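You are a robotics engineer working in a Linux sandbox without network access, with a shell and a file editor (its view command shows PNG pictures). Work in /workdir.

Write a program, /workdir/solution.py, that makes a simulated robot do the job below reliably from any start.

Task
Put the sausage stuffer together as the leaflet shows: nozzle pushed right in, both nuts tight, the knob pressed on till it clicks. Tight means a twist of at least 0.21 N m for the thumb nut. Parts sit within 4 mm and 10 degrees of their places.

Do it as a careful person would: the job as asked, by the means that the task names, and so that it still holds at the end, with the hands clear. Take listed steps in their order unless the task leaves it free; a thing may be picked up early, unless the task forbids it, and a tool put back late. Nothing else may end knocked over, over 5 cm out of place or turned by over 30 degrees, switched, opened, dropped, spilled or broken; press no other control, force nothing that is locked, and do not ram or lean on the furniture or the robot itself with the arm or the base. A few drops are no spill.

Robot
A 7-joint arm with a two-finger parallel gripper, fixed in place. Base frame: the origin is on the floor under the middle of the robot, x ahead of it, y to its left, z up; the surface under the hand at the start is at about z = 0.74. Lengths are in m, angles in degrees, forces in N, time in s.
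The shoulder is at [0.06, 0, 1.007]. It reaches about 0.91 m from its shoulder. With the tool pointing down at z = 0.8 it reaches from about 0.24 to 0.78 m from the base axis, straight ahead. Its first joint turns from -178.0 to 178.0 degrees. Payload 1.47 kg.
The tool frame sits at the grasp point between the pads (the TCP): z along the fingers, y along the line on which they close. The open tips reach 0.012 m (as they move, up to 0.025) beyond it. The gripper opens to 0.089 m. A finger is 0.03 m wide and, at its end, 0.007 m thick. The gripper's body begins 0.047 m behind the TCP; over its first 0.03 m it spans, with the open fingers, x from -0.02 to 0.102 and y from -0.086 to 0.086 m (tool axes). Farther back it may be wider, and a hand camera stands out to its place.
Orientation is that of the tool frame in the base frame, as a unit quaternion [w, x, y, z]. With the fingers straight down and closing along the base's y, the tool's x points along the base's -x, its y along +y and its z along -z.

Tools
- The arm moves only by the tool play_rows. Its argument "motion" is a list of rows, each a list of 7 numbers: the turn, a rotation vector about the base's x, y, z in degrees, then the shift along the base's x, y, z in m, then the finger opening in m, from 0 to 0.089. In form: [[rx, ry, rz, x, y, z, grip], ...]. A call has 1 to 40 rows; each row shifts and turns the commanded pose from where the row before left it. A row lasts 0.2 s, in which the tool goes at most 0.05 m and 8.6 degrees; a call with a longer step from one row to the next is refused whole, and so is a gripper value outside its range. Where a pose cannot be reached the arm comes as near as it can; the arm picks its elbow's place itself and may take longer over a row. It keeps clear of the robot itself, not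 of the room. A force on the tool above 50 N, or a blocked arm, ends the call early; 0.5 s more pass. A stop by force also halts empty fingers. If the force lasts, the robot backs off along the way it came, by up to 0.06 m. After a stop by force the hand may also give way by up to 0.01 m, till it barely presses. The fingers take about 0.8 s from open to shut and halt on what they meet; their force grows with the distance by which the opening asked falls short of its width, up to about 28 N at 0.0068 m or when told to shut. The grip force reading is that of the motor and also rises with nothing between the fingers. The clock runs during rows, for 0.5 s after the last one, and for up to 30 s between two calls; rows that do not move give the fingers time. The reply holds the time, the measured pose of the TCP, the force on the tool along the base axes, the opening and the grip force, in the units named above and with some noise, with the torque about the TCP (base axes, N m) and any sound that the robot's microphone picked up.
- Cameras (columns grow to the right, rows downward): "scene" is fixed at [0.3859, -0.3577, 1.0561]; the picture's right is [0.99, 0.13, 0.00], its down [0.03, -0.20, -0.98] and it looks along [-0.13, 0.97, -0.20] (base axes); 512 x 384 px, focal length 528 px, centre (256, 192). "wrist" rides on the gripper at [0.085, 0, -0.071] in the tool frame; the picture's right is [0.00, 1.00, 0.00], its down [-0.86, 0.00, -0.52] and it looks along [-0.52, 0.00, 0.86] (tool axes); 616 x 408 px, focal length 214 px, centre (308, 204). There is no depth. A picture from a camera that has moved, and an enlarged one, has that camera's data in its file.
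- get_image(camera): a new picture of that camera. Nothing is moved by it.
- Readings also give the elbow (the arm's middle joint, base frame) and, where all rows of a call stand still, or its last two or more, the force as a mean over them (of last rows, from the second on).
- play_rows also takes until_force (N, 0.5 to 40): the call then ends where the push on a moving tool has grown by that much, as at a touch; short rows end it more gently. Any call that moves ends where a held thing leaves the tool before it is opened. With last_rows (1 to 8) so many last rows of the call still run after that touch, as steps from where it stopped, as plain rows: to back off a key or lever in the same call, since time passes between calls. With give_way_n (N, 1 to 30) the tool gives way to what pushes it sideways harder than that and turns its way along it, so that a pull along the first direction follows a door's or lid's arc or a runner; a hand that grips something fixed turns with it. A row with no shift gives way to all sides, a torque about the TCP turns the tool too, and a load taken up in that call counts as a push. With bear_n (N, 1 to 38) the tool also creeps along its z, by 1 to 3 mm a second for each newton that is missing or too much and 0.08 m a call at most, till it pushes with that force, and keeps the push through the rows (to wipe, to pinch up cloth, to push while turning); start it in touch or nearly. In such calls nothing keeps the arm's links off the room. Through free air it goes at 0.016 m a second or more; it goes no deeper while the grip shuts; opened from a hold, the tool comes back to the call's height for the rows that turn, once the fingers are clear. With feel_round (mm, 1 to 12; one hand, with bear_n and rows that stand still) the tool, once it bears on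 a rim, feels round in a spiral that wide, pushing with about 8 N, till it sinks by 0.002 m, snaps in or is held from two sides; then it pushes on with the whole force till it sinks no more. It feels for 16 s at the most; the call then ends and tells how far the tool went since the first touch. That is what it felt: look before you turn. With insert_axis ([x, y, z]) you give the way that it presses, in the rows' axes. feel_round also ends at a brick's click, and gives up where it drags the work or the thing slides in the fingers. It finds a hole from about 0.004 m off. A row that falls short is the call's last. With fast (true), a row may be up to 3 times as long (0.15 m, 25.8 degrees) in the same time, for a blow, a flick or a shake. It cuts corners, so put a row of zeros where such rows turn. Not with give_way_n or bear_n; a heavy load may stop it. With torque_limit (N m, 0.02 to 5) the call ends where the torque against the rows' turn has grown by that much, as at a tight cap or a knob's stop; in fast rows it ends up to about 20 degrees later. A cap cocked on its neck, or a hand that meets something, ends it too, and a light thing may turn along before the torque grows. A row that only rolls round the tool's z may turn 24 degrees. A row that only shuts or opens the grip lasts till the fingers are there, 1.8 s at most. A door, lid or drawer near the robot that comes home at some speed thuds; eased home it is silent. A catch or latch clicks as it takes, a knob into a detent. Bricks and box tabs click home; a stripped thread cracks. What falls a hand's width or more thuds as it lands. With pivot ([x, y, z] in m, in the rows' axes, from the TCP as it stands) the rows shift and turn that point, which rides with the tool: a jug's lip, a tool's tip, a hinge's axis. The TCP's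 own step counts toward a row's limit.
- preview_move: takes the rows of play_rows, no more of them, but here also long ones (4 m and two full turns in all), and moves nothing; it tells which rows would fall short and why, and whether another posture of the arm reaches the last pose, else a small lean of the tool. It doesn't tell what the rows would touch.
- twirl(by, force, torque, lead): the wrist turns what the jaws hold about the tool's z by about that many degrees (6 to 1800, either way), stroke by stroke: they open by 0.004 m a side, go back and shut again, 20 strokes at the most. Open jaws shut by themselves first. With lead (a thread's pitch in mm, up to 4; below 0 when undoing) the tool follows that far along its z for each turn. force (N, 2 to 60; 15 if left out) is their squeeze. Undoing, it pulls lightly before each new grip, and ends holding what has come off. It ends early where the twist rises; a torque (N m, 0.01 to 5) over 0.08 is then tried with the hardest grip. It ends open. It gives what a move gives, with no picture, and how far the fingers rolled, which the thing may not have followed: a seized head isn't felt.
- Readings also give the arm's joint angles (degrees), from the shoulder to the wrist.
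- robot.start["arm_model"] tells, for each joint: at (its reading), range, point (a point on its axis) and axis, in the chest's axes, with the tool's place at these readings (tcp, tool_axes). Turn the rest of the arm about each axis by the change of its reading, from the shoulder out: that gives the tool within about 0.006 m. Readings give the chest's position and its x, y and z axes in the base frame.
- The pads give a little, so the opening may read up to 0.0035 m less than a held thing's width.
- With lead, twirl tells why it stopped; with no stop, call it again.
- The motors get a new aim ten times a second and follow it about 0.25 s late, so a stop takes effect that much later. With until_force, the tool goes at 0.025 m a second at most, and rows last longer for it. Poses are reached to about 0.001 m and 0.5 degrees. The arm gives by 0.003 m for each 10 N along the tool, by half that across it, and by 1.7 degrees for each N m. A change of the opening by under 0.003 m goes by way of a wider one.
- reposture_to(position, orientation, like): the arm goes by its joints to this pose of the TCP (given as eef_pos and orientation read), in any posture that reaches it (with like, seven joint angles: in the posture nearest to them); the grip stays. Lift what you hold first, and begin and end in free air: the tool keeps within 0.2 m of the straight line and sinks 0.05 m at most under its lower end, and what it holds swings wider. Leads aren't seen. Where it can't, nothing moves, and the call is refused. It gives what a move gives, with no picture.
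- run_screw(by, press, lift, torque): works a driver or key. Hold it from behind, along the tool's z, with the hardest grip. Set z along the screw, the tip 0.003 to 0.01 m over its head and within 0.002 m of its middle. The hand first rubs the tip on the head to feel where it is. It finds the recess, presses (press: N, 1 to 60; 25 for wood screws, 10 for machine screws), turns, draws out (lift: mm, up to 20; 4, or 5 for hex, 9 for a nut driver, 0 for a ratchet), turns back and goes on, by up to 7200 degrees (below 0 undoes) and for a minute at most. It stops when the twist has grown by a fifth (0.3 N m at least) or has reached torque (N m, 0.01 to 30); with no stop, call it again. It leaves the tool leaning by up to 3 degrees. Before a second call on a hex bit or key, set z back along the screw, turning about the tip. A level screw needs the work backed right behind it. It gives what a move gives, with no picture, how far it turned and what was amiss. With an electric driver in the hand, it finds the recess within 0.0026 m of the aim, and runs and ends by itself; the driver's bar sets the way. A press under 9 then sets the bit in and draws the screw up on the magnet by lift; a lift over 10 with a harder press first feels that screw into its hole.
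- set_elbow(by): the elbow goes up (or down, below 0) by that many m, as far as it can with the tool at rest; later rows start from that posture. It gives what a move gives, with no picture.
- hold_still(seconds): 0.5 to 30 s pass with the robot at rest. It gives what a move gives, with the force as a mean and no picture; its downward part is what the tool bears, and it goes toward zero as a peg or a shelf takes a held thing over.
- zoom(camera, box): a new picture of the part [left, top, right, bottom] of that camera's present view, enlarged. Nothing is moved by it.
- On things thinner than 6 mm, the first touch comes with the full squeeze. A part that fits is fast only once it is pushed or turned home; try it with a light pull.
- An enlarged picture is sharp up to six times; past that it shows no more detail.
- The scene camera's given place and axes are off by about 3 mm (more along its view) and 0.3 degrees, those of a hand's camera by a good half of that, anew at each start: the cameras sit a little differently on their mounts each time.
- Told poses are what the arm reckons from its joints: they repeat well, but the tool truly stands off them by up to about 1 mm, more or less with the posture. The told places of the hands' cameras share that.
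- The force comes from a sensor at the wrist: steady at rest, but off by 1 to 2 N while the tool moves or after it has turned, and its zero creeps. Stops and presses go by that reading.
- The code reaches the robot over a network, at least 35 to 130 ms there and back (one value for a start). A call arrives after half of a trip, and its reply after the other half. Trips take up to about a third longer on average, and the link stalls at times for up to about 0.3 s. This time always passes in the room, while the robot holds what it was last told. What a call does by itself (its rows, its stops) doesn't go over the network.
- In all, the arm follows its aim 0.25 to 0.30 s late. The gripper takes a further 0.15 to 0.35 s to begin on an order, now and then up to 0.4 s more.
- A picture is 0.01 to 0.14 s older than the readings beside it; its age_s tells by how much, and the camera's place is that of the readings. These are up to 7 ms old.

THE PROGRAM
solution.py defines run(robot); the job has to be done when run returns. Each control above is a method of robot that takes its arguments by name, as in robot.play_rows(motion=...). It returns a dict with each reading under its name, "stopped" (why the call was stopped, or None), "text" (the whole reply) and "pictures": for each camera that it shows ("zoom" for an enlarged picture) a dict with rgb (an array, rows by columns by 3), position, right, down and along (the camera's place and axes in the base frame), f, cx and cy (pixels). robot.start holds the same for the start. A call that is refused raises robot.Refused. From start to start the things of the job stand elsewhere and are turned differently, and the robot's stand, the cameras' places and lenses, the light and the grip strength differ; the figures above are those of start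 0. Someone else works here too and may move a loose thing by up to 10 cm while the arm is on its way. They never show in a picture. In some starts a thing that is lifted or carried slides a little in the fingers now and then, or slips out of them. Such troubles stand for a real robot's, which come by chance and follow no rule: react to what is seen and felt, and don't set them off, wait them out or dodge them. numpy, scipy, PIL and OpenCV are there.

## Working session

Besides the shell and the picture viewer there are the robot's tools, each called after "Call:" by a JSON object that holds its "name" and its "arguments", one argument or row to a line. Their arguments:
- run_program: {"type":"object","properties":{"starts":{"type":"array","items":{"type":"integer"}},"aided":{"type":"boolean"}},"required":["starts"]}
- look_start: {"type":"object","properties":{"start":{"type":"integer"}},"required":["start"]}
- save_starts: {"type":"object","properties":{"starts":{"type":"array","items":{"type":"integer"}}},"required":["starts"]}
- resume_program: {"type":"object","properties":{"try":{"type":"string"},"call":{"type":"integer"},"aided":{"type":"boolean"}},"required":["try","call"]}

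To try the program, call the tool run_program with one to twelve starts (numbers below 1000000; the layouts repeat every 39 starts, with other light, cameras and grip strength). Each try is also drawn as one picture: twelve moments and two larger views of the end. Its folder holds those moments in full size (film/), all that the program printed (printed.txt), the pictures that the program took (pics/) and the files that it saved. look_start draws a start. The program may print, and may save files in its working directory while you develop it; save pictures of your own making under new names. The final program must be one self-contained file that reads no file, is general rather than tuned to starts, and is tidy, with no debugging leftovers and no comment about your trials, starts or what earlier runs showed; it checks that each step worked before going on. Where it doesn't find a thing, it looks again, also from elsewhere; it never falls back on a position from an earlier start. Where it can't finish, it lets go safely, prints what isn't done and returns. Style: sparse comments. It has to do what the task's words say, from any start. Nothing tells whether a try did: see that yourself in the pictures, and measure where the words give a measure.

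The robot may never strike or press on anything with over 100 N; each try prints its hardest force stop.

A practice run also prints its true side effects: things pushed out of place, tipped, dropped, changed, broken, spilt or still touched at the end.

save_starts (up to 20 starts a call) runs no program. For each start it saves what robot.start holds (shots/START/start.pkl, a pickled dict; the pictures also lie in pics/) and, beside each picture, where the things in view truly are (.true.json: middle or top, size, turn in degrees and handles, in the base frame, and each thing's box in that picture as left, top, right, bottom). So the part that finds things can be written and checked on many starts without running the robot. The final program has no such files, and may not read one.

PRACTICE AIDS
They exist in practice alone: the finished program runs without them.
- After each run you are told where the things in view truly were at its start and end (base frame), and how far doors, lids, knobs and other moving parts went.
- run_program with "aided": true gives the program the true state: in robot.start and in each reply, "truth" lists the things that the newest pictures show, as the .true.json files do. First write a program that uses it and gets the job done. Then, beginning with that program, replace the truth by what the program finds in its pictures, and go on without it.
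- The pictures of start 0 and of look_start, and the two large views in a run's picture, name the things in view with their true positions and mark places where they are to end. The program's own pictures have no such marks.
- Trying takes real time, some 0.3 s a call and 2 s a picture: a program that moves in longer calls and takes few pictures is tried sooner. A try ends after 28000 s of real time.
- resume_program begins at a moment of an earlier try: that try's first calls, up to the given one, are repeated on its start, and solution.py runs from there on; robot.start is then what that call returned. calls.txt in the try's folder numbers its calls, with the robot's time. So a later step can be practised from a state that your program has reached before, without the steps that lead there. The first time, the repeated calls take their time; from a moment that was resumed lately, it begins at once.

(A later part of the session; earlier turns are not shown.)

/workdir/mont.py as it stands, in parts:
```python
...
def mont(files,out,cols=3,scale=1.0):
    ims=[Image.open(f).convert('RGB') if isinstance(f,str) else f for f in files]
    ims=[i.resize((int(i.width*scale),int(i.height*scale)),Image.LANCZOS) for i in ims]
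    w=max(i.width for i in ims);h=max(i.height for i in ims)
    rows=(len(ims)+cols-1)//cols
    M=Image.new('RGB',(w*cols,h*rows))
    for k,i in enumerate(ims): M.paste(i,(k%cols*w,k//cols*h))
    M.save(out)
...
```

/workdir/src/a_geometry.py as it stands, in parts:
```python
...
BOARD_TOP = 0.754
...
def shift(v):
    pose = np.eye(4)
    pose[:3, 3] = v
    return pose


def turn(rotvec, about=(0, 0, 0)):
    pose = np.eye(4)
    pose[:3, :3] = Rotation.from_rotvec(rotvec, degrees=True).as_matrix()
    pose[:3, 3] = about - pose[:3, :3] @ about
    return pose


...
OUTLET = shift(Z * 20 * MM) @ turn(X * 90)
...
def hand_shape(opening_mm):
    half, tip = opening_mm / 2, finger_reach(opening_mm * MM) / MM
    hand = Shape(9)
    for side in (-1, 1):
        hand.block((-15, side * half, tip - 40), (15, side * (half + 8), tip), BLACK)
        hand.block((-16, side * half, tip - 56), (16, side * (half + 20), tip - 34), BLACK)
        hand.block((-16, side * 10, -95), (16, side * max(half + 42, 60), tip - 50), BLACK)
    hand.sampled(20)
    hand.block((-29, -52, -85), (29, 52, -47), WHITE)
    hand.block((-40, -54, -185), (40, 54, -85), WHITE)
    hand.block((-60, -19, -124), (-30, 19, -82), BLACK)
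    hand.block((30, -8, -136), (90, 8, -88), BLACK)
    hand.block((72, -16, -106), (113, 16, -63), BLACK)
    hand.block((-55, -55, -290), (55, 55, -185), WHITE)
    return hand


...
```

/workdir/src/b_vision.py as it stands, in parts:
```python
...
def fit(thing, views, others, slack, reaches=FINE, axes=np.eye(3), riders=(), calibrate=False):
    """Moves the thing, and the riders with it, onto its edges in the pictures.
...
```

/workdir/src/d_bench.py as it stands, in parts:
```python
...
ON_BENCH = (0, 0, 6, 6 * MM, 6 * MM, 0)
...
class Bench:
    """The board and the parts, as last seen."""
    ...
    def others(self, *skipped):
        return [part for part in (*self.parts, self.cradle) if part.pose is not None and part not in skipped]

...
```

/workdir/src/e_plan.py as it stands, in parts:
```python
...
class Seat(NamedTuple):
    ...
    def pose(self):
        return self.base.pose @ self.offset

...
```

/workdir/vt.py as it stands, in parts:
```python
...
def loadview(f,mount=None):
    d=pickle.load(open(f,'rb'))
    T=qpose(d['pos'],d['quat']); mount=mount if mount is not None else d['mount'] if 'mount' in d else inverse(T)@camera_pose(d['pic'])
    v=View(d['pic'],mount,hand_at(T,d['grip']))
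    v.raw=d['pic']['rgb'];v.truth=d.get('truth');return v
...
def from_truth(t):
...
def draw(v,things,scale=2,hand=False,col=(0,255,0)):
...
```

View /workdir/tmp/hand.png

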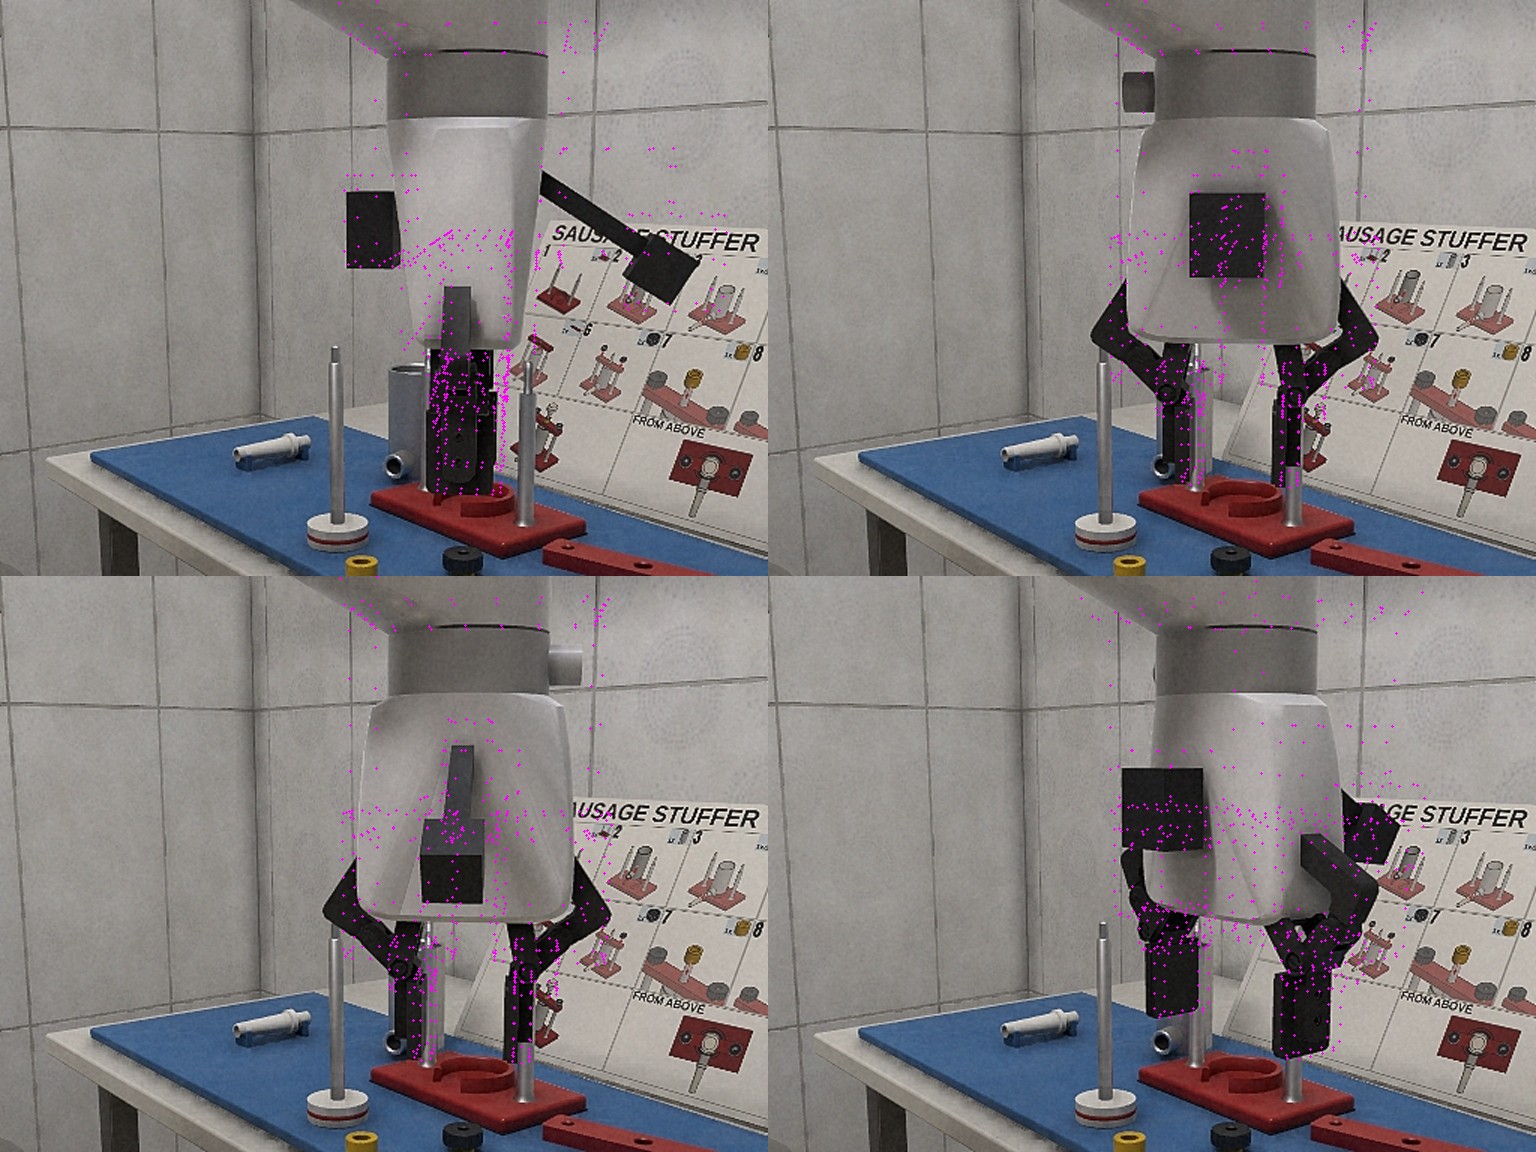

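```bash
cd /workdir && sed -i 's/hand.block((-60, -19, -124), (-30, 19, -82), BLACK)/hand.block((-60, -19, -124), (-30, 19, -80), BLACK)/' src/a_geometry.py; for s in 3 17 13 18 21 22 9 11; do echo "== $s"; grep "short\|verify\b.*\[\|hold " runs/019_start$s/log.txt | grep -v "#" | awk '{ if ($1=="hold") { if ($0 ~ /[1-9]\.[0-9]*[ \]].*\[|\[.*[1-9]/) { n=split($0,a,"["); if (a[2] ~ /[1-9]/ || a[3] ~ /[1-9]/) printf "%s;", $0 } } else printf "%s;", $0 }' | sed 's/  */ /g' | fold -w 230; echo; done
```

```text
== 3
 short barrel 0.2; short barrel -0.1; verify barrel [ 0.1 -0.1 -0.1] [ 0.5 -0.1 -1.3] 0.73; hold nozzle 1.0 [ 0. -4.6 0.4] [-0.5 -0.2 -2.4]; short nozzle -1.8; verify nozzle [ 2.9 -3.1 1.4] [-0.7 -1. -0.7] 0.81; short piston 0.4; 
verify piston [-0.1 -0.1 0. ] [ 0.6 -0.3 0.4] 0.77; short crossbar -0.2; verify crossbar [ 0.1 -0.1 0.4] [ 0.4 -0.7 -0.4] 0.86; short first nut -0.9; verify first nut [-0.2 0.2 0. ] [-0.2 0.1 -1.9] 0.87; verify first nut [-0.7 0.5
 0.1] [-0.3 -0.1 -1.2] 0.84; short second nut -0.7; verify second nut [-0.1 0.1 -0.3] [-0.2 0.1 -1.3] 0.9; verify second nut [-0.5 0.3 0.1] [-0.1 -0.1 -0.9] 0.86; hold stop ring 0.96 [ 0. 0.1 -0. ] [-0.2 0. -1.6]; short stop ring 
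-0.4; verify stop ring [ 0. 0. -0.] [ 0.8 0. -0.8] 0.92; short knob -2.8; verify knob [-0. -0.1 -0.1] [-0.5 0.2 -3.2] 0.88;
== 17
 short barrel 0.1; verify barrel [ 0.3 -0. 0.6] [-0.1 0.3 -1.2] 0.69; short nozzle -0.5; verify nozzle [ 0. -4. 0.2] [-0.7 0. 0.1] 0.77; short piston 0.9; verify piston [0.2 0.1 0. ] [-1. 0.7 0.7] 0.71; short crossbar -0.4; verify
 crossbar [-0.3 0.5 -0.1] [ 0.3 -0.5 -0.8] 0.81; short first nut -0.7; verify first nut [ 0. 0.2 -0.1] [ 0.1 0.3 -1.4] 0.88; verify first nut [-0.2 0.5 -0.2] [-0.1 0.3 -1. ] 0.83; short second nut 1.8; short second nut -0.8; verif
y second nut [ 0.1 0.2 -0.1] [ 0. -0.2 -1.7] 0.88; verify second nut [-0.2 0.4 0. ] [-0.2 -0.2 -0.8] 0.83; short stop ring -1.0; short stop ring 2.1; short stop ring -0.2; verify stop ring [ 0.3 0. -0. ] [-0.4 -0.8 -0.3] 0.87; sho
rt knob -3.0; verify knob [ 0.2 0.1 -0. ] [ 0.4 0. -2.6] 0.9;
== 13
 hold barrel 0.72 [ 0.1 0.1 -0.1] [ 0.2 -0.1 0.6]; short barrel -0.0; verify barrel [-0. -0.1 2.7] [ 0.6 -0.7 -0.7] 0.69; short nozzle -1.6; verify nozzle [ 2.5 -2.3 -0.1] [-0.4 -0.8 0.1] 0.85; short piston 0.7; verify piston [-1.
8 -1.6 0. ] [ 4.1 -5.6 0.7] 0.62; short crossbar 17.8; short crossbar 10.8; short crossbar 9.4; hold crossbar 0.6 [-0.1 -8.8 0.4] [-0.7 -0.1 -0.2];
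== 18
 short barrel 11.1; short barrel 0.5; verify barrel [ 0.1 -0. 3.5] [ 0.1 -0.6 -1.3] 0.69; short barrel -1.1; verify barrel [0.1 0.1 0.2] [ 0.3 0.2 -1.4] 0.71; short nozzle -0.1; verify nozzle [ 0. -3.6 0.9] [-1.1 0. -0.8] 0.83; sh
ort piston 0.4; verify piston [-1.3 -0.4 0. ] [ 0.6 -4.1 0.8] 0.68; short crossbar 25.8; short crossbar -0.4; verify crossbar [-0.1 0.5 0.1] [ 0.3 -0.3 -0.6] 0.83; short first nut -0.6; verify first nut [-0.1 0.5 0.1] [-0.1 -0.2 -
1.3] 0.86; verify first nut [-0.3 0.8 -0. ] [-0.2 -0.1 -1.1] 0.84; short second nut -0.6; short knob 0.0; short second nut 4.1; short second nut 3.2; short second nut 2.8; short second nut -0.8; verify second nut [ 0.3 -0.2 -0.1] 
[-0.1 -0.4 -1.6] 0.9; verify second nut [ 0.1 0.4 -0. ] [-0.4 -0.3 -1. ] 0.8;
== 21
 short barrel -0.1; verify barrel [-0. -0.1 -5.1] [ 0.5 -0.3 -1. ] 0.65; short barrel -0.8; verify barrel [-0. 0. -0.3] [ 0.1 0. -1.3] 0.62; short crossbar -0.9; short nozzle 0.2; verify nozzle [-0.1 -3.6 0.6] [ 5.1 0.3 -0.3] 0.59
; short piston 0.5; verify piston [-0.6 -0.1 -0. ] [ 0.5 -1.9 0.9] 0.75; short crossbar -0.2; verify crossbar [0.1 0.1 0.3] [ 0.9 0.1 -0.5] 0.75; short first nut -0.9; verify first nut [-0.1 0.4 0. ] [-0.1 0. -1.3] 0.84; verify fi
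rst nut [0. 0.3 0. ] [-0.2 0. -0.7] 0.81; short second nut -1.4; verify second nut [ 0.1 0.7 -0.1] [-0.3 -0.4 -1.5] 0.86; verify second nut [-0. 0.7 -0.1] [-0.4 -0.4 -0.9] 0.81; short stop ring -0.1; verify stop ring [-0.1 -0.3 0.
 ] [ 0.6 0.9 -0.5] 0.9; short knob -3.0; verify knob [ 0. -0.1 -0. ] [-0.3 -0.1 -2.8] 0.91;
== 22
 short barrel 0.0; verify barrel [-0. -0. -0.4] [ 0.4 0.4 -0.9] 0.66; short crossbar -0.2; short nozzle 0.0; verify nozzle [ 2.1 -2.1 -0.3] [-0.6 -0.9 1.1] 0.77; short piston 0.4; verify piston [-0. 0.1 0. ] [-1. -0.2 0.7] 0.7; sh
ort crossbar 26.4; short crossbar -0.2; verify crossbar [-0.1 -0.2 -0.3] [ 0.3 0.6 -0.2] 0.84; short first nut -0.9; verify first nut [-0.2 0.1 0.1] [-0.1 0. -1.5] 0.83; verify first nut [-0.8 0.4 0. ] [-0.4 -0.2 -0.7] 0.84; short
 second nut -0.9; verify second nut [-0.1 0.2 -0. ] [ 0.1 -0. -1.4] 0.85; verify second nut [ 0.1 -0.1 -0. ] [ 0.2 -0.1 -0.9] 0.83; short stop ring -0.1; verify stop ring [ 0.3 0.7 -0. ] [ 0.3 -0.3 -0.5] 0.9; short knob -2.6; veri
fy knob [-0. -0.1 -0. ] [ 0.8 -0.1 -2.7] 0.85;
== 9
 short barrel -0.1; verify barrel [ 0.1 -0.2 -0.5] [ 0.7 0.7 -0.7] 0.67; short stop ring 0.2; short piston 0.1; short nozzle 19.4; short nozzle 0.9; verify nozzle [ 2.3 -2.4 2.7] [-1.8 -1.4 0.7] 0.82; short piston 1.1; verify pist
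on [ 0. -0.3 0. ] [0. 0. 0.6] 0.78; short crossbar -0.1; verify crossbar [-0.1 -0. -0.4] [ 0.7 -0.2 -0.3] 0.79; short first nut -0.4; verify first nut [ 0.2 -0.2 0.1] [-0.4 0.1 -1.3] 0.85; verify first nut [-0.3 0.2 0. ] [-0.2 -0.
1 -0.7] 0.85; short second nut -0.5; verify second nut [-0.1 0.1 0. ] [-0.3 0. -1.1] 0.89; verify second nut [0. 0.2 0. ] [-0.1 -0.1 -0.9] 0.78; short stop ring 0.1; verify stop ring [-0.6 -1.3 -0. ] [ 0.9 0.1 -0.7] 0.85; short kn
ob -2.7; verify knob [ 0.1 -0.2 0. ] [ 0.3 0.2 -2.8] 0.86;
== 11
 short barrel 0.3; verify barrel [0.1 0.1 7.3] [ 0.4 -0.3 -0.8] 0.65; short barrel 9.2; short barrel -0.9; verify barrel [ 0.1 -0. 0.2] [ 0.7 0. -0.5] 0.7; hold nozzle 1.0 [-0. -0.1 0.1] [-0. -0.1 -0.6]; short nozzle -0.6; verify 
nozzle [-0.1 -3.5 0.8] [ 4.9 -0.2 -1.2] 0.63; short piston 0.3; verify piston [0.1 0.1 0. ] [-0.1 0.4 0.6] 0.72; short crossbar -0.5; verify crossbar [-0.3 0. -0.1] [ 0.4 -0.2 -0.6] 0.81; short first nut -0.8; verify first nut [-0
.2 -0.2 0. ] [ 0.1 -0.1 -1.5] 0.86; verify first nut [-0.1 0.7 -0.1] [-0.2 0. -0.9] 0.85; short second nut -0.8; verify second nut [ 0.1 0.3 -0. ] [-0.2 -0.4 -1.4] 0.89; verify second nut [-0. 0.2 -0. ] [-0.1 -0. -0.7] 0.84; hold 
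stop ring 0.91 [ 0. -0.9 0. ] [-0.7 -0. -0.7]; short stop ring -0.7; verify stop ring [ 0. -0.3 -0. ] [ 0.6 0.2 -0.6] 0.86; short knob -2.0; verify knob [0.2 0.2 0. ] [ 0.3 -0.4 -2.8] 0.87;
```

```bash
cd /workdir && for s in 3 17 13 18 21 22 9 11; do echo "== $s"; grep "@ frame\|as base" runs/019_start$s/log.txt | sed 's/c=\[[^]]*\]//; s/tilt=[0-9.]*//g; s/true//; s/  */ /g' | head -16; done | cut -c1-100
```

```text
== 3
 @ frame found 0.74 mount [ 86.7 -1.3 -72.9] yaw=-45.1 ERR=[-0.2 -0.2 0.5] yaw=-45.0
 @ frame assembly 0.73 0.29 yaw=-45.1 ERR=[ 0.5 -0.4 0.5] yaw=-45.0
 @ frame as base yaw=-45.1 ERR=[ 0.5 -0.4 0.5] yaw=-45.0
 @ frame assembly 0.71 0.71 yaw=-45.1 ERR=[ 0. -0.4 0.5] yaw=-45.0
 @ frame assembly 0.00 0.00 yaw=-44.9 ERR=[ 0. -0.4 0.5] yaw=-45.0
 @ barrel as base yaw=-45.5 ERR=[ 0.6 -0.1 0. ] yaw=-45.0
 @ frame assembly 0.68 0.24 yaw=-45.1 ERR=[ 0.1 -0.6 0.5] yaw=-45.0
 @ frame assembly 0.63 0.91 yaw=-45.1 ERR=[ 0.3 -0.6 0.5] yaw=-45.0
 @ barrel as base yaw=-45.5 ERR=[0.9 0.3 0. ] yaw=-45.0
 @ frame assembly 0.76 0.73 yaw=-45.1 ERR=[ 0.3 -0.4 0.5] yaw=-45.0
 @ frame assembly 0.00 0.00 yaw=-45.0 ERR=[ 0.5 -0.8 0.5] yaw=-45.0
 @ frame as base yaw=-44.9 ERR=[ 0.5 -0.8 0.5] yaw=-45.0
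 @ frame assembly 0.82 0.53 yaw=-45.1 ERR=[ 0.2 -0.6 0.5] yaw=-45.0
 @ frame assembly 0.55 0.12 yaw=-45.0 ERR=[-0.1 0.1 0.5] yaw=-45.0
 @ frame as base yaw=-45.0 ERR=[-0.1 0.1 0.5] yaw=-45.0
 @ frame assembly 0.78 0.20 yaw=-45.1 ERR=[ 0.1 -0.8 0.5] yaw=-45.0
== 17
 @ frame found 0.75 mount [ 87. 0.9 -71.4] yaw=-89.8 ERR=[-0.6 0.9 0.5] yaw=-90.0
 @ frame assembly 0.78 0.49 yaw=-89.8 ERR=[-0.4 0.9 0.5] yaw=-90.0
 @ frame as base yaw=-89.8 ERR=[-0.4 0.9 0.5] yaw=-90.0
 @ frame assembly 0.74 0.68 yaw=-89.8 ERR=[-0.5 1.2 0.5] yaw=-90.0
 @ frame assembly 0.00 0.00 yaw=-89.7 ERR=[0.1 1.1 0.5] yaw=-90.0
 @ barrel as base yaw=-89.3 ERR=[0.6 0.7 0. ] yaw=-90.0
 @ frame assembly 0.76 0.14 yaw=-89.7 ERR=[-0.3 0.9 0.5] yaw=-90.0
 @ frame assembly 0.63 0.92 yaw=-89.7 ERR=[-0.5 0.8 0.5] yaw=-90.0
 @ barrel as base yaw=-89.4 ERR=[-0.8 0.4 0. ] yaw=-89.0
 @ frame assembly 0.80 0.62 yaw=-89.8 ERR=[-0.2 0.8 0.5] yaw=-90.0
 @ frame assembly 0.00 0.00 yaw=-89.8 ERR=[-0.1 0.8 0.5] yaw=-90.0
 @ frame as base yaw=-90.0 ERR=[-0.3 0.8 0.5] yaw=-90.0
 @ frame assembly 0.87 0.41 yaw=-89.9 ERR=[-0.3 0.9 0.5] yaw=-90.0
 @ frame assembly 0.48 0.34 yaw=-89.9 ERR=[-0.3 0.9 0.5] yaw=-90.0
 @ frame as base yaw=-89.7 ERR=[-0.4 0.9 0.5] yaw=-90.0
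 @ frame assembly 1.00 0.21 yaw=-90.0 ERR=[-0.7 0.6 0.5] yaw=-90.0
== 13
 @ frame found 0.72 mount [ 85.5 0.8 -70.3] yaw=-45.1 ERR=[0.5 0. 0.5] yaw=-45.0
 @ frame assembly 0.82 0.48 yaw=-45.1 ERR=[ 0.5 -0.6 0.5] yaw=-45.0
 @ frame as base yaw=-45.1 ERR=[ 0.5 -0.6 0.5] yaw=-45.0
 @ frame assembly 0.80 0.68 yaw=-45.2 ERR=[ 0.6 -0.1 0.5] yaw=-45.0
 @ frame assembly 0.00 0.00 yaw=-45.1 ERR=[ 0.8 -0.6 0.5] yaw=-45.0
 @ barrel as base yaw=-42.3 ERR=[0.7 0.2 0. ] yaw=-42.0
 @ frame assembly 0.74 0.16 yaw=-44.4 ERR=[-0.3 -0.4 0.5] yaw=-45.0
 @ frame assembly 0.63 0.93 yaw=-45.2 ERR=[-0.5 -0.5 0.5] yaw=-45.0
 @ barrel as base yaw=-42.4 ERR=[-0.3 -0.1 -0. ] yaw=-41.0
 @ frame assembly 0.78 0.66 yaw=-45.2 ERR=[-0.3 0.1 0.5] yaw=-45.0
 @ frame assembly 0.00 0.00 yaw=-43.4 ERR=[-0.9 0.1 0.5] yaw=-45.0
 @ frame as base yaw=-43.5 ERR=[-0.9 0.1 0.5] yaw=-45.0
== 18
 @ frame found 0.75 mount [ 82.6 0.9 -69.3] yaw=-90.0 ERR=[ 0.6 -0.2 0.5] yaw=-90.0
 @ frame assembly 0.77 0.38 yaw=-89.8 ERR=[0.5 0.1 0.5] yaw=-90.0
 @ frame as base yaw=-89.8 ERR=[0.5 0.1 0.5] yaw=-90.0
 @ frame assembly 0.65 0.77 yaw=-90.1 ERR=[0.4 0.2 0.5] yaw=-90.0
 @ frame assembly 0.82 0.40 yaw=-90.0 ERR=[ 0.4 -0.3 0.5] yaw=-90.0
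 @ frame as base yaw=-90.0 ERR=[ 0.4 -0.3 0.5] yaw=-90.0
 @ frame assembly 0.67 0.77 yaw=-90.0 ERR=[0.4 0.2 0.5] yaw=-90.0
 @ frame assembly 0.00 0.00 yaw=-90.0 ERR=[ 0.2 -0.8 0.5] yaw=-90.0
 @ barrel as base yaw=-90.1 ERR=[ 0.2 -0.9 0. ] yaw=-89.0
 @ frame assembly 0.67 0.24 yaw=-89.9 ERR=[0.4 0.1 0.5] yaw=-90.0
 @ frame assembly 0.67 0.92 yaw=-90.0 ERR=[ 0.3 -0.1 0.5] yaw=-90.0
 @ barrel as base yaw=-90.0 ERR=[ 0.5 -0.2 0. ] yaw=-89.0
 @ frame assembly 0.74 0.70 yaw=-90.0 ERR=[ 0.6 -0. 0.5] yaw=-90.0
 @ frame assembly 1.00 0.08 yaw=-90.1 ERR=[ 1. -1.4 0.5] yaw=-90.0
 @ frame as base yaw=-90.4 ERR=[ 1. -1.4 0.5] yaw=-90.0
 @ frame assembly 0.77 0.44 yaw=-90.2 ERR=[0.6 0.3 0.5] yaw=-90.0
== 21
 @ frame found 0.73 mount [ 88.3 0.1 -74.8] yaw=-90.6 ERR=[ 0.9 -0.7 0.5] yaw=-90.0
 @ frame assembly 0.74 0.39 yaw=-90.8 ERR=[ 0.3 -1.2 0.5] yaw=-90.0
 @ frame as base yaw=-90.8 ERR=[ 0.3 -1.2 0.5] yaw=-90.0
 @ frame assembly 0.83 0.54 yaw=-90.6 ERR=[ 1.1 -0.7 0.5] yaw=-90.0
 @ frame assembly 0.83 0.50 yaw=-90.7 ERR=[ 0.5 -1.1 0.5] yaw=-90.0
 @ frame as base yaw=-90.7 ERR=[ 0.5 -1.1 0.5] yaw=-90.0
 @ frame assembly 0.77 0.56 yaw=-90.6 ERR=[ 1. -0.6 0.5] yaw=-90.0
 @ frame assembly 0.00 0.00 yaw=-90.7 ERR=[ 1.2 -0.9 0.5] yaw=-90.0
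 @ barrel as base yaw=-90.3 ERR=[ 2. -0.8 0. ] yaw=-90.0
 @ frame assembly 0.71 0.10 yaw=-90.6 ERR=[ 1.1 -1.4 0.5] yaw=-90.0
 @ frame assembly 0.62 0.93 yaw=-90.5 ERR=[ 1.3 -0.5 0.5] yaw=-90.0
 @ barrel as base yaw=-90.0 ERR=[ 1.4 -0.3 -0. ] yaw=-90.0
 @ frame assembly 0.72 0.60 yaw=-90.7 ERR=[ 1. -0.9 0.5] yaw=-90.0
 @ frame assembly 0.00 0.00 yaw=-90.9 ERR=[ 0.5 -0.2 0.5] yaw=-90.0
 @ frame as base yaw=-90.9 ERR=[ 0.5 -0.2 0.5] yaw=-90.0
 @ frame assembly 0.84 0.33 yaw=-90.8 ERR=[ 1. -0.6 0.5] yaw=-90.0
== 22
 @ frame found 0.72 mount [ 85. 0.2 -74.4] yaw=-45.0 ERR=[-0.1 0.1 0.5] yaw=-45.0
 @ frame assembly 0.82 0.48 yaw=-45.0 ERR=[-0.5 0.2 0.5] yaw=-45.0
 @ frame as base yaw=-45.0 ERR=[-0.5 0.2 0.5] yaw=-45.0
 @ frame assembly 0.74 0.72 yaw=-45.0 ERR=[-0. -0.2 0.5] yaw=-45.0
 @ frame assembly 0.00 0.00 yaw=-45.0 ERR=[0.4 0.6 0.5] yaw=-45.0
 @ barrel as base yaw=-45.5 ERR=[0.8 1. 0. ] yaw=-45.0
 @ frame assembly 0.75 0.26 yaw=-44.7 ERR=[-0.5 -0.1 0.5] yaw=-45.0
 @ frame assembly 0.62 0.92 yaw=-44.9 ERR=[-0.3 -0.3 0.5] yaw=-45.0
 @ barrel as base yaw=-45.3 ERR=[ 0.3 0.2 -0. ] yaw=-45.0
 @ frame assembly 0.74 0.72 yaw=-44.9 ERR=[-0.1 -0.1 0.5] yaw=-45.0
 @ frame assembly 0.00 0.00 yaw=-43.6 ERR=[-0.7 0.7 0.5] yaw=-45.0
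 @ frame as base yaw=-43.7 ERR=[-0.7 0.6 0.5] yaw=-45.0
 @ frame assembly 0.77 0.44 yaw=-44.6 ERR=[-0.4 -0.2 0.5] yaw=-45.0
 @ frame assembly 0.58 0.31 yaw=-44.7 ERR=[-0.7 -0. 0.5] yaw=-45.0
 @ frame as base yaw=-44.8 ERR=[-0.7 0. 0.5] yaw=-45.0
 @ frame assembly 0.83 0.20 yaw=-44.7 ERR=[-0.2 -0.2 0.5] yaw=-45.0
== 9
 @ frame found 0.74 mount [ 86.8 0.2 -68.1] yaw=-45.0 ERR=[0.6 0.8 0.5] yaw=-45.0
 @ frame assembly 0.74 0.37 yaw=-45.3 ERR=[0.9 1. 0.5] yaw=-45.0
 @ frame as base yaw=-45.3 ERR=[0.9 1. 0.5] yaw=-45.0
 @ frame assembly 0.77 0.69 yaw=-45.0 ERR=[0.5 0.6 0.5] yaw=-45.0
 @ frame assembly 0.00 0.00 yaw=-44.6 ERR=[1.2 1.1 0.5] yaw=-45.0
 @ barrel as base yaw=-44.9 ERR=[1.7 0.7 0. ] yaw=-45.0
 @ frame assembly 0.68 0.23 yaw=-45.0 ERR=[0.4 0.6 0.5] yaw=-45.0
 @ frame assembly 0.66 0.91 yaw=-44.9 ERR=[0.1 1. 0.5] yaw=-45.0
 @ barrel as base yaw=-45.3 ERR=[0.6 1.5 0. ] yaw=-45.0
 @ frame assembly 0.78 0.66 yaw=-45.0 ERR=[0.8 1. 0.5] yaw=-45.0
 @ frame assembly 0.00 0.00 yaw=-45.4 ERR=[0.7 0.8 0.5] yaw=-45.0
 @ frame as base yaw=-45.4 ERR=[0.7 0.8 0.5] yaw=-45.0
 @ frame assembly 0.84 0.46 yaw=-45.0 ERR=[0.6 0.8 0.5] yaw=-45.0
 @ frame assembly 0.81 0.12 yaw=-45.0 ERR=[0.6 0.9 0.5] yaw=-45.0
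 @ frame as base yaw=-44.9 ERR=[0.5 0.9 0.5] yaw=-45.0
 @ frame assembly 0.87 0.20 yaw=-44.9 ERR=[0.8 0.7 0.5] yaw=-45.0
== 11
 @ frame found 0.74 mount [ 85.7 -0.6 -72.7] yaw=-90.1 ERR=[-0.7 0.9 0.5] yaw=-90.0
 @ frame assembly 0.82 0.51 yaw=-90.0 ERR=[-0.3 0.6 0.5] yaw=-90.0
 @ frame as base yaw=-90.0 ERR=[-0.3 0.6 0.5] yaw=-90.0
 @ frame assembly 0.75 0.67 yaw=-90.2 ERR=[-0.6 0.6 0.5] yaw=-90.0
 @ frame assembly 0.80 0.51 yaw=-90.2 ERR=[-0.4 -0.1 0.5] yaw=-90.0
 @ frame as base yaw=-90.2 ERR=[-0.4 -0.1 0.5] yaw=-90.0
 @ frame assembly 0.76 0.68 yaw=-90.1 ERR=[-0.6 0.4 0.5] yaw=-90.0
 @ frame assembly 0.00 0.00 yaw=-90.3 ERR=[-0.1 -0.2 0.5] yaw=-90.0
 @ barrel as base yaw=-90.2 ERR=[ 0.2 -0.3 -0. ] yaw=-90.0
 @ frame assembly 0.61 0.18 yaw=-90.8 ERR=[-1. 0.3 0.5] yaw=-90.0
 @ frame assembly 0.62 0.92 yaw=-90.2 ERR=[-0.7 0.7 0.5] yaw=-90.0
 @ barrel as base yaw=-90.0 ERR=[-0.2 0.7 -0. ] yaw=-90.0
 @ frame assembly 0.76 0.64 yaw=-90.1 ERR=[-0.4 0.3 0.5] yaw=-90.0
 @ frame assembly 0.00 0.00 yaw=-90.5 ERR=[-0.9 0.5 0.5] yaw=-90.0
 @ frame as base yaw=-90.5 ERR=[-0.8 0.5 0.5] yaw=-90.0
 @ frame assembly 0.84 0.44 yaw=-90.3 ERR=[-0.3 0.3 0.5] yaw=-90.0
```

```bash
cd /workdir && for s in 21 11 13; do echo "== $s"; sed -n '1,/STEP nozzle/p' runs/019_start$s/log.txt | grep "barrel\|grip<\|feel<" | cut -c1-170 | head -18; done; grep -n "views_round<verify" runs/019_start21/log.txt | grep pic | head -6;  grep -n "views_round<verify" runs/019_start13/log.txt | grep pic | head -6
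```

```text
== 21
STEP barrel in the frame
   @ barrel candidate 0.44 c=[345.4 177.1 809. ] tilt=0.0 yaw=18.9 ERR=[ 1.4  2.1 -0. ] true tilt=0 yaw=17.0
   @ barrel studied 0.67 c=[346.7 175.3 809. ] tilt=0.0 yaw=23.8 ERR=[ 2.7  0.3 -0. ] true tilt=0 yaw=17.0
   @ barrel refit 0.46 moved 0.6 c=[346.3 174.9 809. ] tilt=0.0 yaw=21.0 ERR=[ 2.3 -0.1 -0. ] true tilt=0 yaw=17.0
  #28 feel<take<carry t=98/173 p=[0.341, 0.1859, 0.8455] F=[0.1, 0.1, 0.1] g=0.078 q=[34, -14, 0, 154, 0, 40, 48] 
  #29 grip<take<carry t=100/177 p=[0.3409, 0.1859, 0.8454] F=[0.1, 0.3, -0.1] g=0.0576 q=[34, -14, 0, 154, 0, 40, 48] 
   @ barrel gripped, 117 edges c=[346.3 175.  809. ] tilt=0.0 yaw=21.0 ERR=[ 2.3 -0.  -0. ] true tilt=0 yaw=17.0
   hold barrel 0.82 [-0. -0.  0.] [-0. -0.  0.]
   @ barrel held c=[346.7 175.1 839.6] tilt=0.1 yaw=21.0 ERR=[ 1.7  0.1 -0.4] true tilt=0 yaw=17.0
   hold barrel 0.74 [-0.  0. -0.] [-0.  0. -0.]
   @ barrel held c=[467.8  39.6 851.8] tilt=0.3 yaw=-90.5 ERR=[ 0.8 -2.4 -0.2] true tilt=0 yaw=-94.0
  #38 feel<slide_in<insert t=112/197 p=[0.4811, 0.0398, 0.8593] F=[-0.1, 0.0, -2.0] g=0.0576 q=[8, 0, -3, 136, 0, 44, 132] stopped in row 13: the force on the tool change
   short barrel -0.1
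  #39 grip<release<carry t=113/198 p=[0.4811, 0.0398, 0.8594] F=[0.0, 0.0, 0.0] g=0.0732 q=[8, 0, -3, 136, 0, 44, 132] 
  #42 grip<views_round<verify t=118/203 p=[0.469, 0.0391, 0.9751] F=[0.1, 0.0, -0.1] g=0.0879 q=[9, -11, -4, 128, -1, 64, 110] 
   verify barrel [-0.  -0.1 -5.1] [ 0.5 -0.3 -1. ] 0.65
   @ barrel verified c=[470.2  40.1 821.9] tilt=0.1 yaw=-95.7 ERR=[ 1.2 -0.9 -1.1] true tilt=0 yaw=-95.0
   @ barrel refit 0.69 moved 0.5 c=[469.8  39.9 821.9] tilt=0.1 yaw=-95.2 ERR=[ 0.8 -1.1 -1.1] true tilt=0 yaw=-95.0
== 11
STEP barrel in the frame
   @ barrel candidate 0.51 c=[294.9 167.6 809. ] tilt=0.0 yaw=-84.7 ERR=[-0.1  0.6 -0. ] true tilt=0 yaw=-85.0
   @ barrel studied 0.63 c=[295.4 168.8 809. ] tilt=0.0 yaw=-94.5 ERR=[ 0.4  1.8 -0. ] true tilt=0 yaw=-85.0
   @ barrel refit 0.68 moved 0.4 c=[295.3 169.3 809. ] tilt=0.0 yaw=-92.5 ERR=[ 0.3  2.3 -0. ] true tilt=0 yaw=-85.0
  #28 feel<take<carry t=90/158 p=[0.3062, 0.1687, 0.8454] F=[0.0, 0.1, -0.1] g=0.0779 q=[35, -26, -5, 165, 11, 36, -69] 
  #29 grip<take<carry t=92/162 p=[0.3064, 0.1688, 0.8456] F=[0.3, 0.1, 0.0] g=0.0571 q=[35, -26, -5, 165, 11, 36, -69] 
   @ barrel gripped, 102 edges c=[295.  169.3 809. ] tilt=0.2 yaw=-92.5 ERR=[-0.   2.3  0. ] true tilt=0 yaw=-85.0
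   hold barrel 0.76 [-0. -0. -0.] [-0.  0.  0.]
   @ barrel held c=[294.9 169.7 838.6] tilt=0.2 yaw=-92.5 ERR=[-0.1  2.7 -0.4] true tilt=0 yaw=-85.0
   hold barrel 0.68 [ 0. -0. -0.] [ 0.  0. -0.]
   @ barrel held c=[417.4  91.1 851.9] tilt=0.3 yaw=-89.6 ERR=[-0.6  3.1 -0.1] true tilt=0 yaw=-82.0
  #37 feel<slide_in<insert t=103/182 p=[0.43, 0.0914, 0.8599] F=[0.0, 0.0, -1.9] g=0.0571 q=[29, -8, -20, 146, 10, 42, -91] stopped in row 12: the force on the tool chang
   short barrel 0.3
  #38 grip<release<carry t=104/184 p=[0.4301, 0.0914, 0.86] F=[-0.1, 0.0, 0.0] g=0.0779 q=[29, -8, -20, 146, 10, 42, -91] 
  #41 grip<views_round<verify t=110/189 p=[0.4193, 0.0908, 0.9755] F=[-0.5, 0.2, -0.4] g=0.088 q=[31, -20, -15, 135, -6, 65, -105] 
   verify barrel [0.1 0.1 7.3] [ 0.4 -0.3 -0.8] 0.65
   @ barrel verified c=[418.7  88.8 822.3] tilt=0.1 yaw=-82.9 ERR=[-0.3  0.8 -0.7] true tilt=0 yaw=-82.0
   @ barrel refit 0.76 moved 0.4 c=[418.9  88.5 822.3] tilt=0.1 yaw=-83.0 ERR=[-0.1  0.5 -0.7] true tilt=0 yaw=-82.0
== 13
STEP barrel in the frame
   @ barrel candidate 0.65 c=[275.7 607.7 809. ] tilt=0.0 yaw=-20.1 ERR=[ 0.7 -0.3 -0. ] true tilt=0 yaw=-20.0
   @ barrel studied 0.61 c=[275.6 608.3 809. ] tilt=0.0 yaw=-20.2 ERR=[ 0.6  0.3 -0. ] true tilt=0 yaw=-20.0
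   @ barrel refit 0.56 moved 0.7 c=[275.  608.1 809. ] tilt=0.0 yaw=-19.9 ERR=[-0.   0.1 -0. ] true tilt=0 yaw=-20.0
  #26 feel<take<carry t=86/160 p=[0.2798, 0.6181, 0.8451] F=[0.0, 0.1, -0.3] g=0.0781 q=[56, 46, 22, 74, -18, 64, -115] 
  #27 grip<take<carry t=88/164 p=[0.2797, 0.6186, 0.8456] F=[0.1, 0.2, -0.2] g=0.058 q=[56, 46, 22, 73, -18, 64, -115] 
   @ barrel gripped, 110 edges c=[275.1 607.7 809. ] tilt=0.0 yaw=-19.9 ERR=[0.1 0.7 0. ] true tilt=0 yaw=-20.0
   hold barrel 0.92 [0. 0. 0.] [ 0. -0.  0.]
   @ barrel held c=[274.  607.5 838.7] tilt=0.0 yaw=-19.9 ERR=[-0.   0.5 -0.3] true tilt=0 yaw=-20.0
   hold barrel 0.72 [ 0.1  0.1 -0.1] [ 0.2 -0.1  0.6]
   @ barrel held c=[339.1 465.2 851.4] tilt=0.3 yaw=-44.6 ERR=[-0.9  1.2 -0.6] true tilt=0 yaw=-41.0
  #35 feel<slide_in<insert t=99/185 p=[0.3472, 0.473, 0.8602] F=[-0.1, 0.4, -1.8] g=0.0577 q=[43, 23, 18, 106, -9, 52, -105] stopped in row 13: the force on the tool chan
   short barrel -0.0
  #36 grip<release<carry t=101/187 p=[0.3472, 0.473, 0.8603] F=[0.2, 0.2, 0.1] g=0.0731 q=[43, 23, 18, 106, -9, 52, -105] 
  #39 grip<views_round<verify t=105/191 p=[0.3389, 0.4655, 0.9752] F=[0.2, -0.2, 0.0] g=0.0879 q=[41, 14, 20, 99, -6, 68, -106] 
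   verify barrel [-0.  -0.1  2.7] [ 0.6 -0.7 -0.7] 0.69
   @ barrel verified c=[339.5 464.9 822.3] tilt=0.1 yaw=-42.5 ERR=[ 0.5  0.9 -0.7] true tilt=0 yaw=-42.0
   @ barrel seated c=[339.5 464.8 823. ] tilt=0.0 yaw=-42.4 ERR=[0.5 0.8 0. ] true tilt=0 yaw=-42.0
66:  #43 pic wrist f=650 look<views_round<verify
68:  #45 pic wrist f=655 look<views_round<verify
100:  #65 pic wrist f=660 look<views_round<verify
102:  #67 pic wrist f=654 look<views_round<verify
161:  #104 pic wrist f=1016 look<views_round<verify
163:  #106 pic wrist f=1110 look<views_round<verify
61:  #40 pic wrist f=606 look<views_round<verify
63:  #42 pic wrist f=668 look<views_round<verify
104:  #67 pic wrist f=909 look<views_round<verify
106:  #69 pic wrist f=1144 look<views_round<verify
140:  #90 pic wrist f=590 look<views_round<verify
142:  #92 pic wrist f=573 look<views_round<verify
```

```bash
cd /workdir && cat > t_ver.py <<'EOF'
from vt import *
def scene(views):
    b=Bench(); tr={}
    for v in views:
        for t in v.truth or []: tr[t['name']]=t
    return b,tr
ims=[]
for run,ns,what in (('019_start21',(104,106),'nozzle'),('019_start13',(90,92),'piston')):
    vs=[loadview(f'runs/{run}/v{n:03d}.pkl') for n in ns]
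    b,tr=scene(vs)
    b.frame.pose=from_truth(tr['stuffer frame']).pose; b.frame.pose[2,3]=BOARD_TOP
    fit(b.frame,vs,[],ON_BENCH)
    b.barrel.pose=b.frame.pose@shift(Z*.014)@turn(Z*(tr['stuffer barrel']['yaw']-tr['stuffer frame']['yaw']))
    b.nozzle.pose=b.barrel.pose@OUTLET@shift(Z*.0335)
    if what=='piston': b.piston.pose=b.barrel.pose@shift(Z*.004)
    for v in vs: ims.append(draw(v,b.others(),1.3)); 
mont(ims,2).save('tmp/ver.png') if hasattr(mont(ims,2),'save') else None
EOF
cat mont.py; python3 t_ver.py
```

```text
import sys
from PIL import Image
def mont(files,out,cols=3,scale=1.0):
    ims=[Image.open(f).convert('RGB') if isinstance(f,str) else f for f in files]
    ims=[i.resize((int(i.width*scale),int(i.height*scale)),Image.LANCZOS) for i in ims]
    w=max(i.width for i in ims);h=max(i.height for i in ims)
    rows=(len(ims)+cols-1)//cols
    M=Image.new('RGB',(w*cols,h*rows))
    for k,i in enumerate(ims): M.paste(i,(k%cols*w,k//cols*h))
    M.save(out)
if __name__=='__main__':
    mont(sys.argv[4:],sys.argv[1],int(sys.argv[2]),float(sys.argv[3]))Traceback (most recent call last):
    format = EXTENSION[ext]
             ~~~~~~~~~^^^^^
KeyError: ''

The above exception was the direct cause of the following exception:

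Traceback (most recent call last):
  File "/workdir/t_ver.py", line 17, in <module>
    mont(ims,2).save('tmp/ver.png') if hasattr(mont(ims,2),'save') else None
                                               ~~~~^^^^^^^
  File "/workdir/mont.py", line 10, in mont
    M.save(out)
    ~~~~~~^^^^^
ValueError: unknown file extension: 
```

```bash
cd /workdir && sed -i '$d' t_ver.py && echo "mont(ims,'tmp/ver.png',2)" >> t_ver.py && python3 t_ver.py
```

```text
(no output)
```

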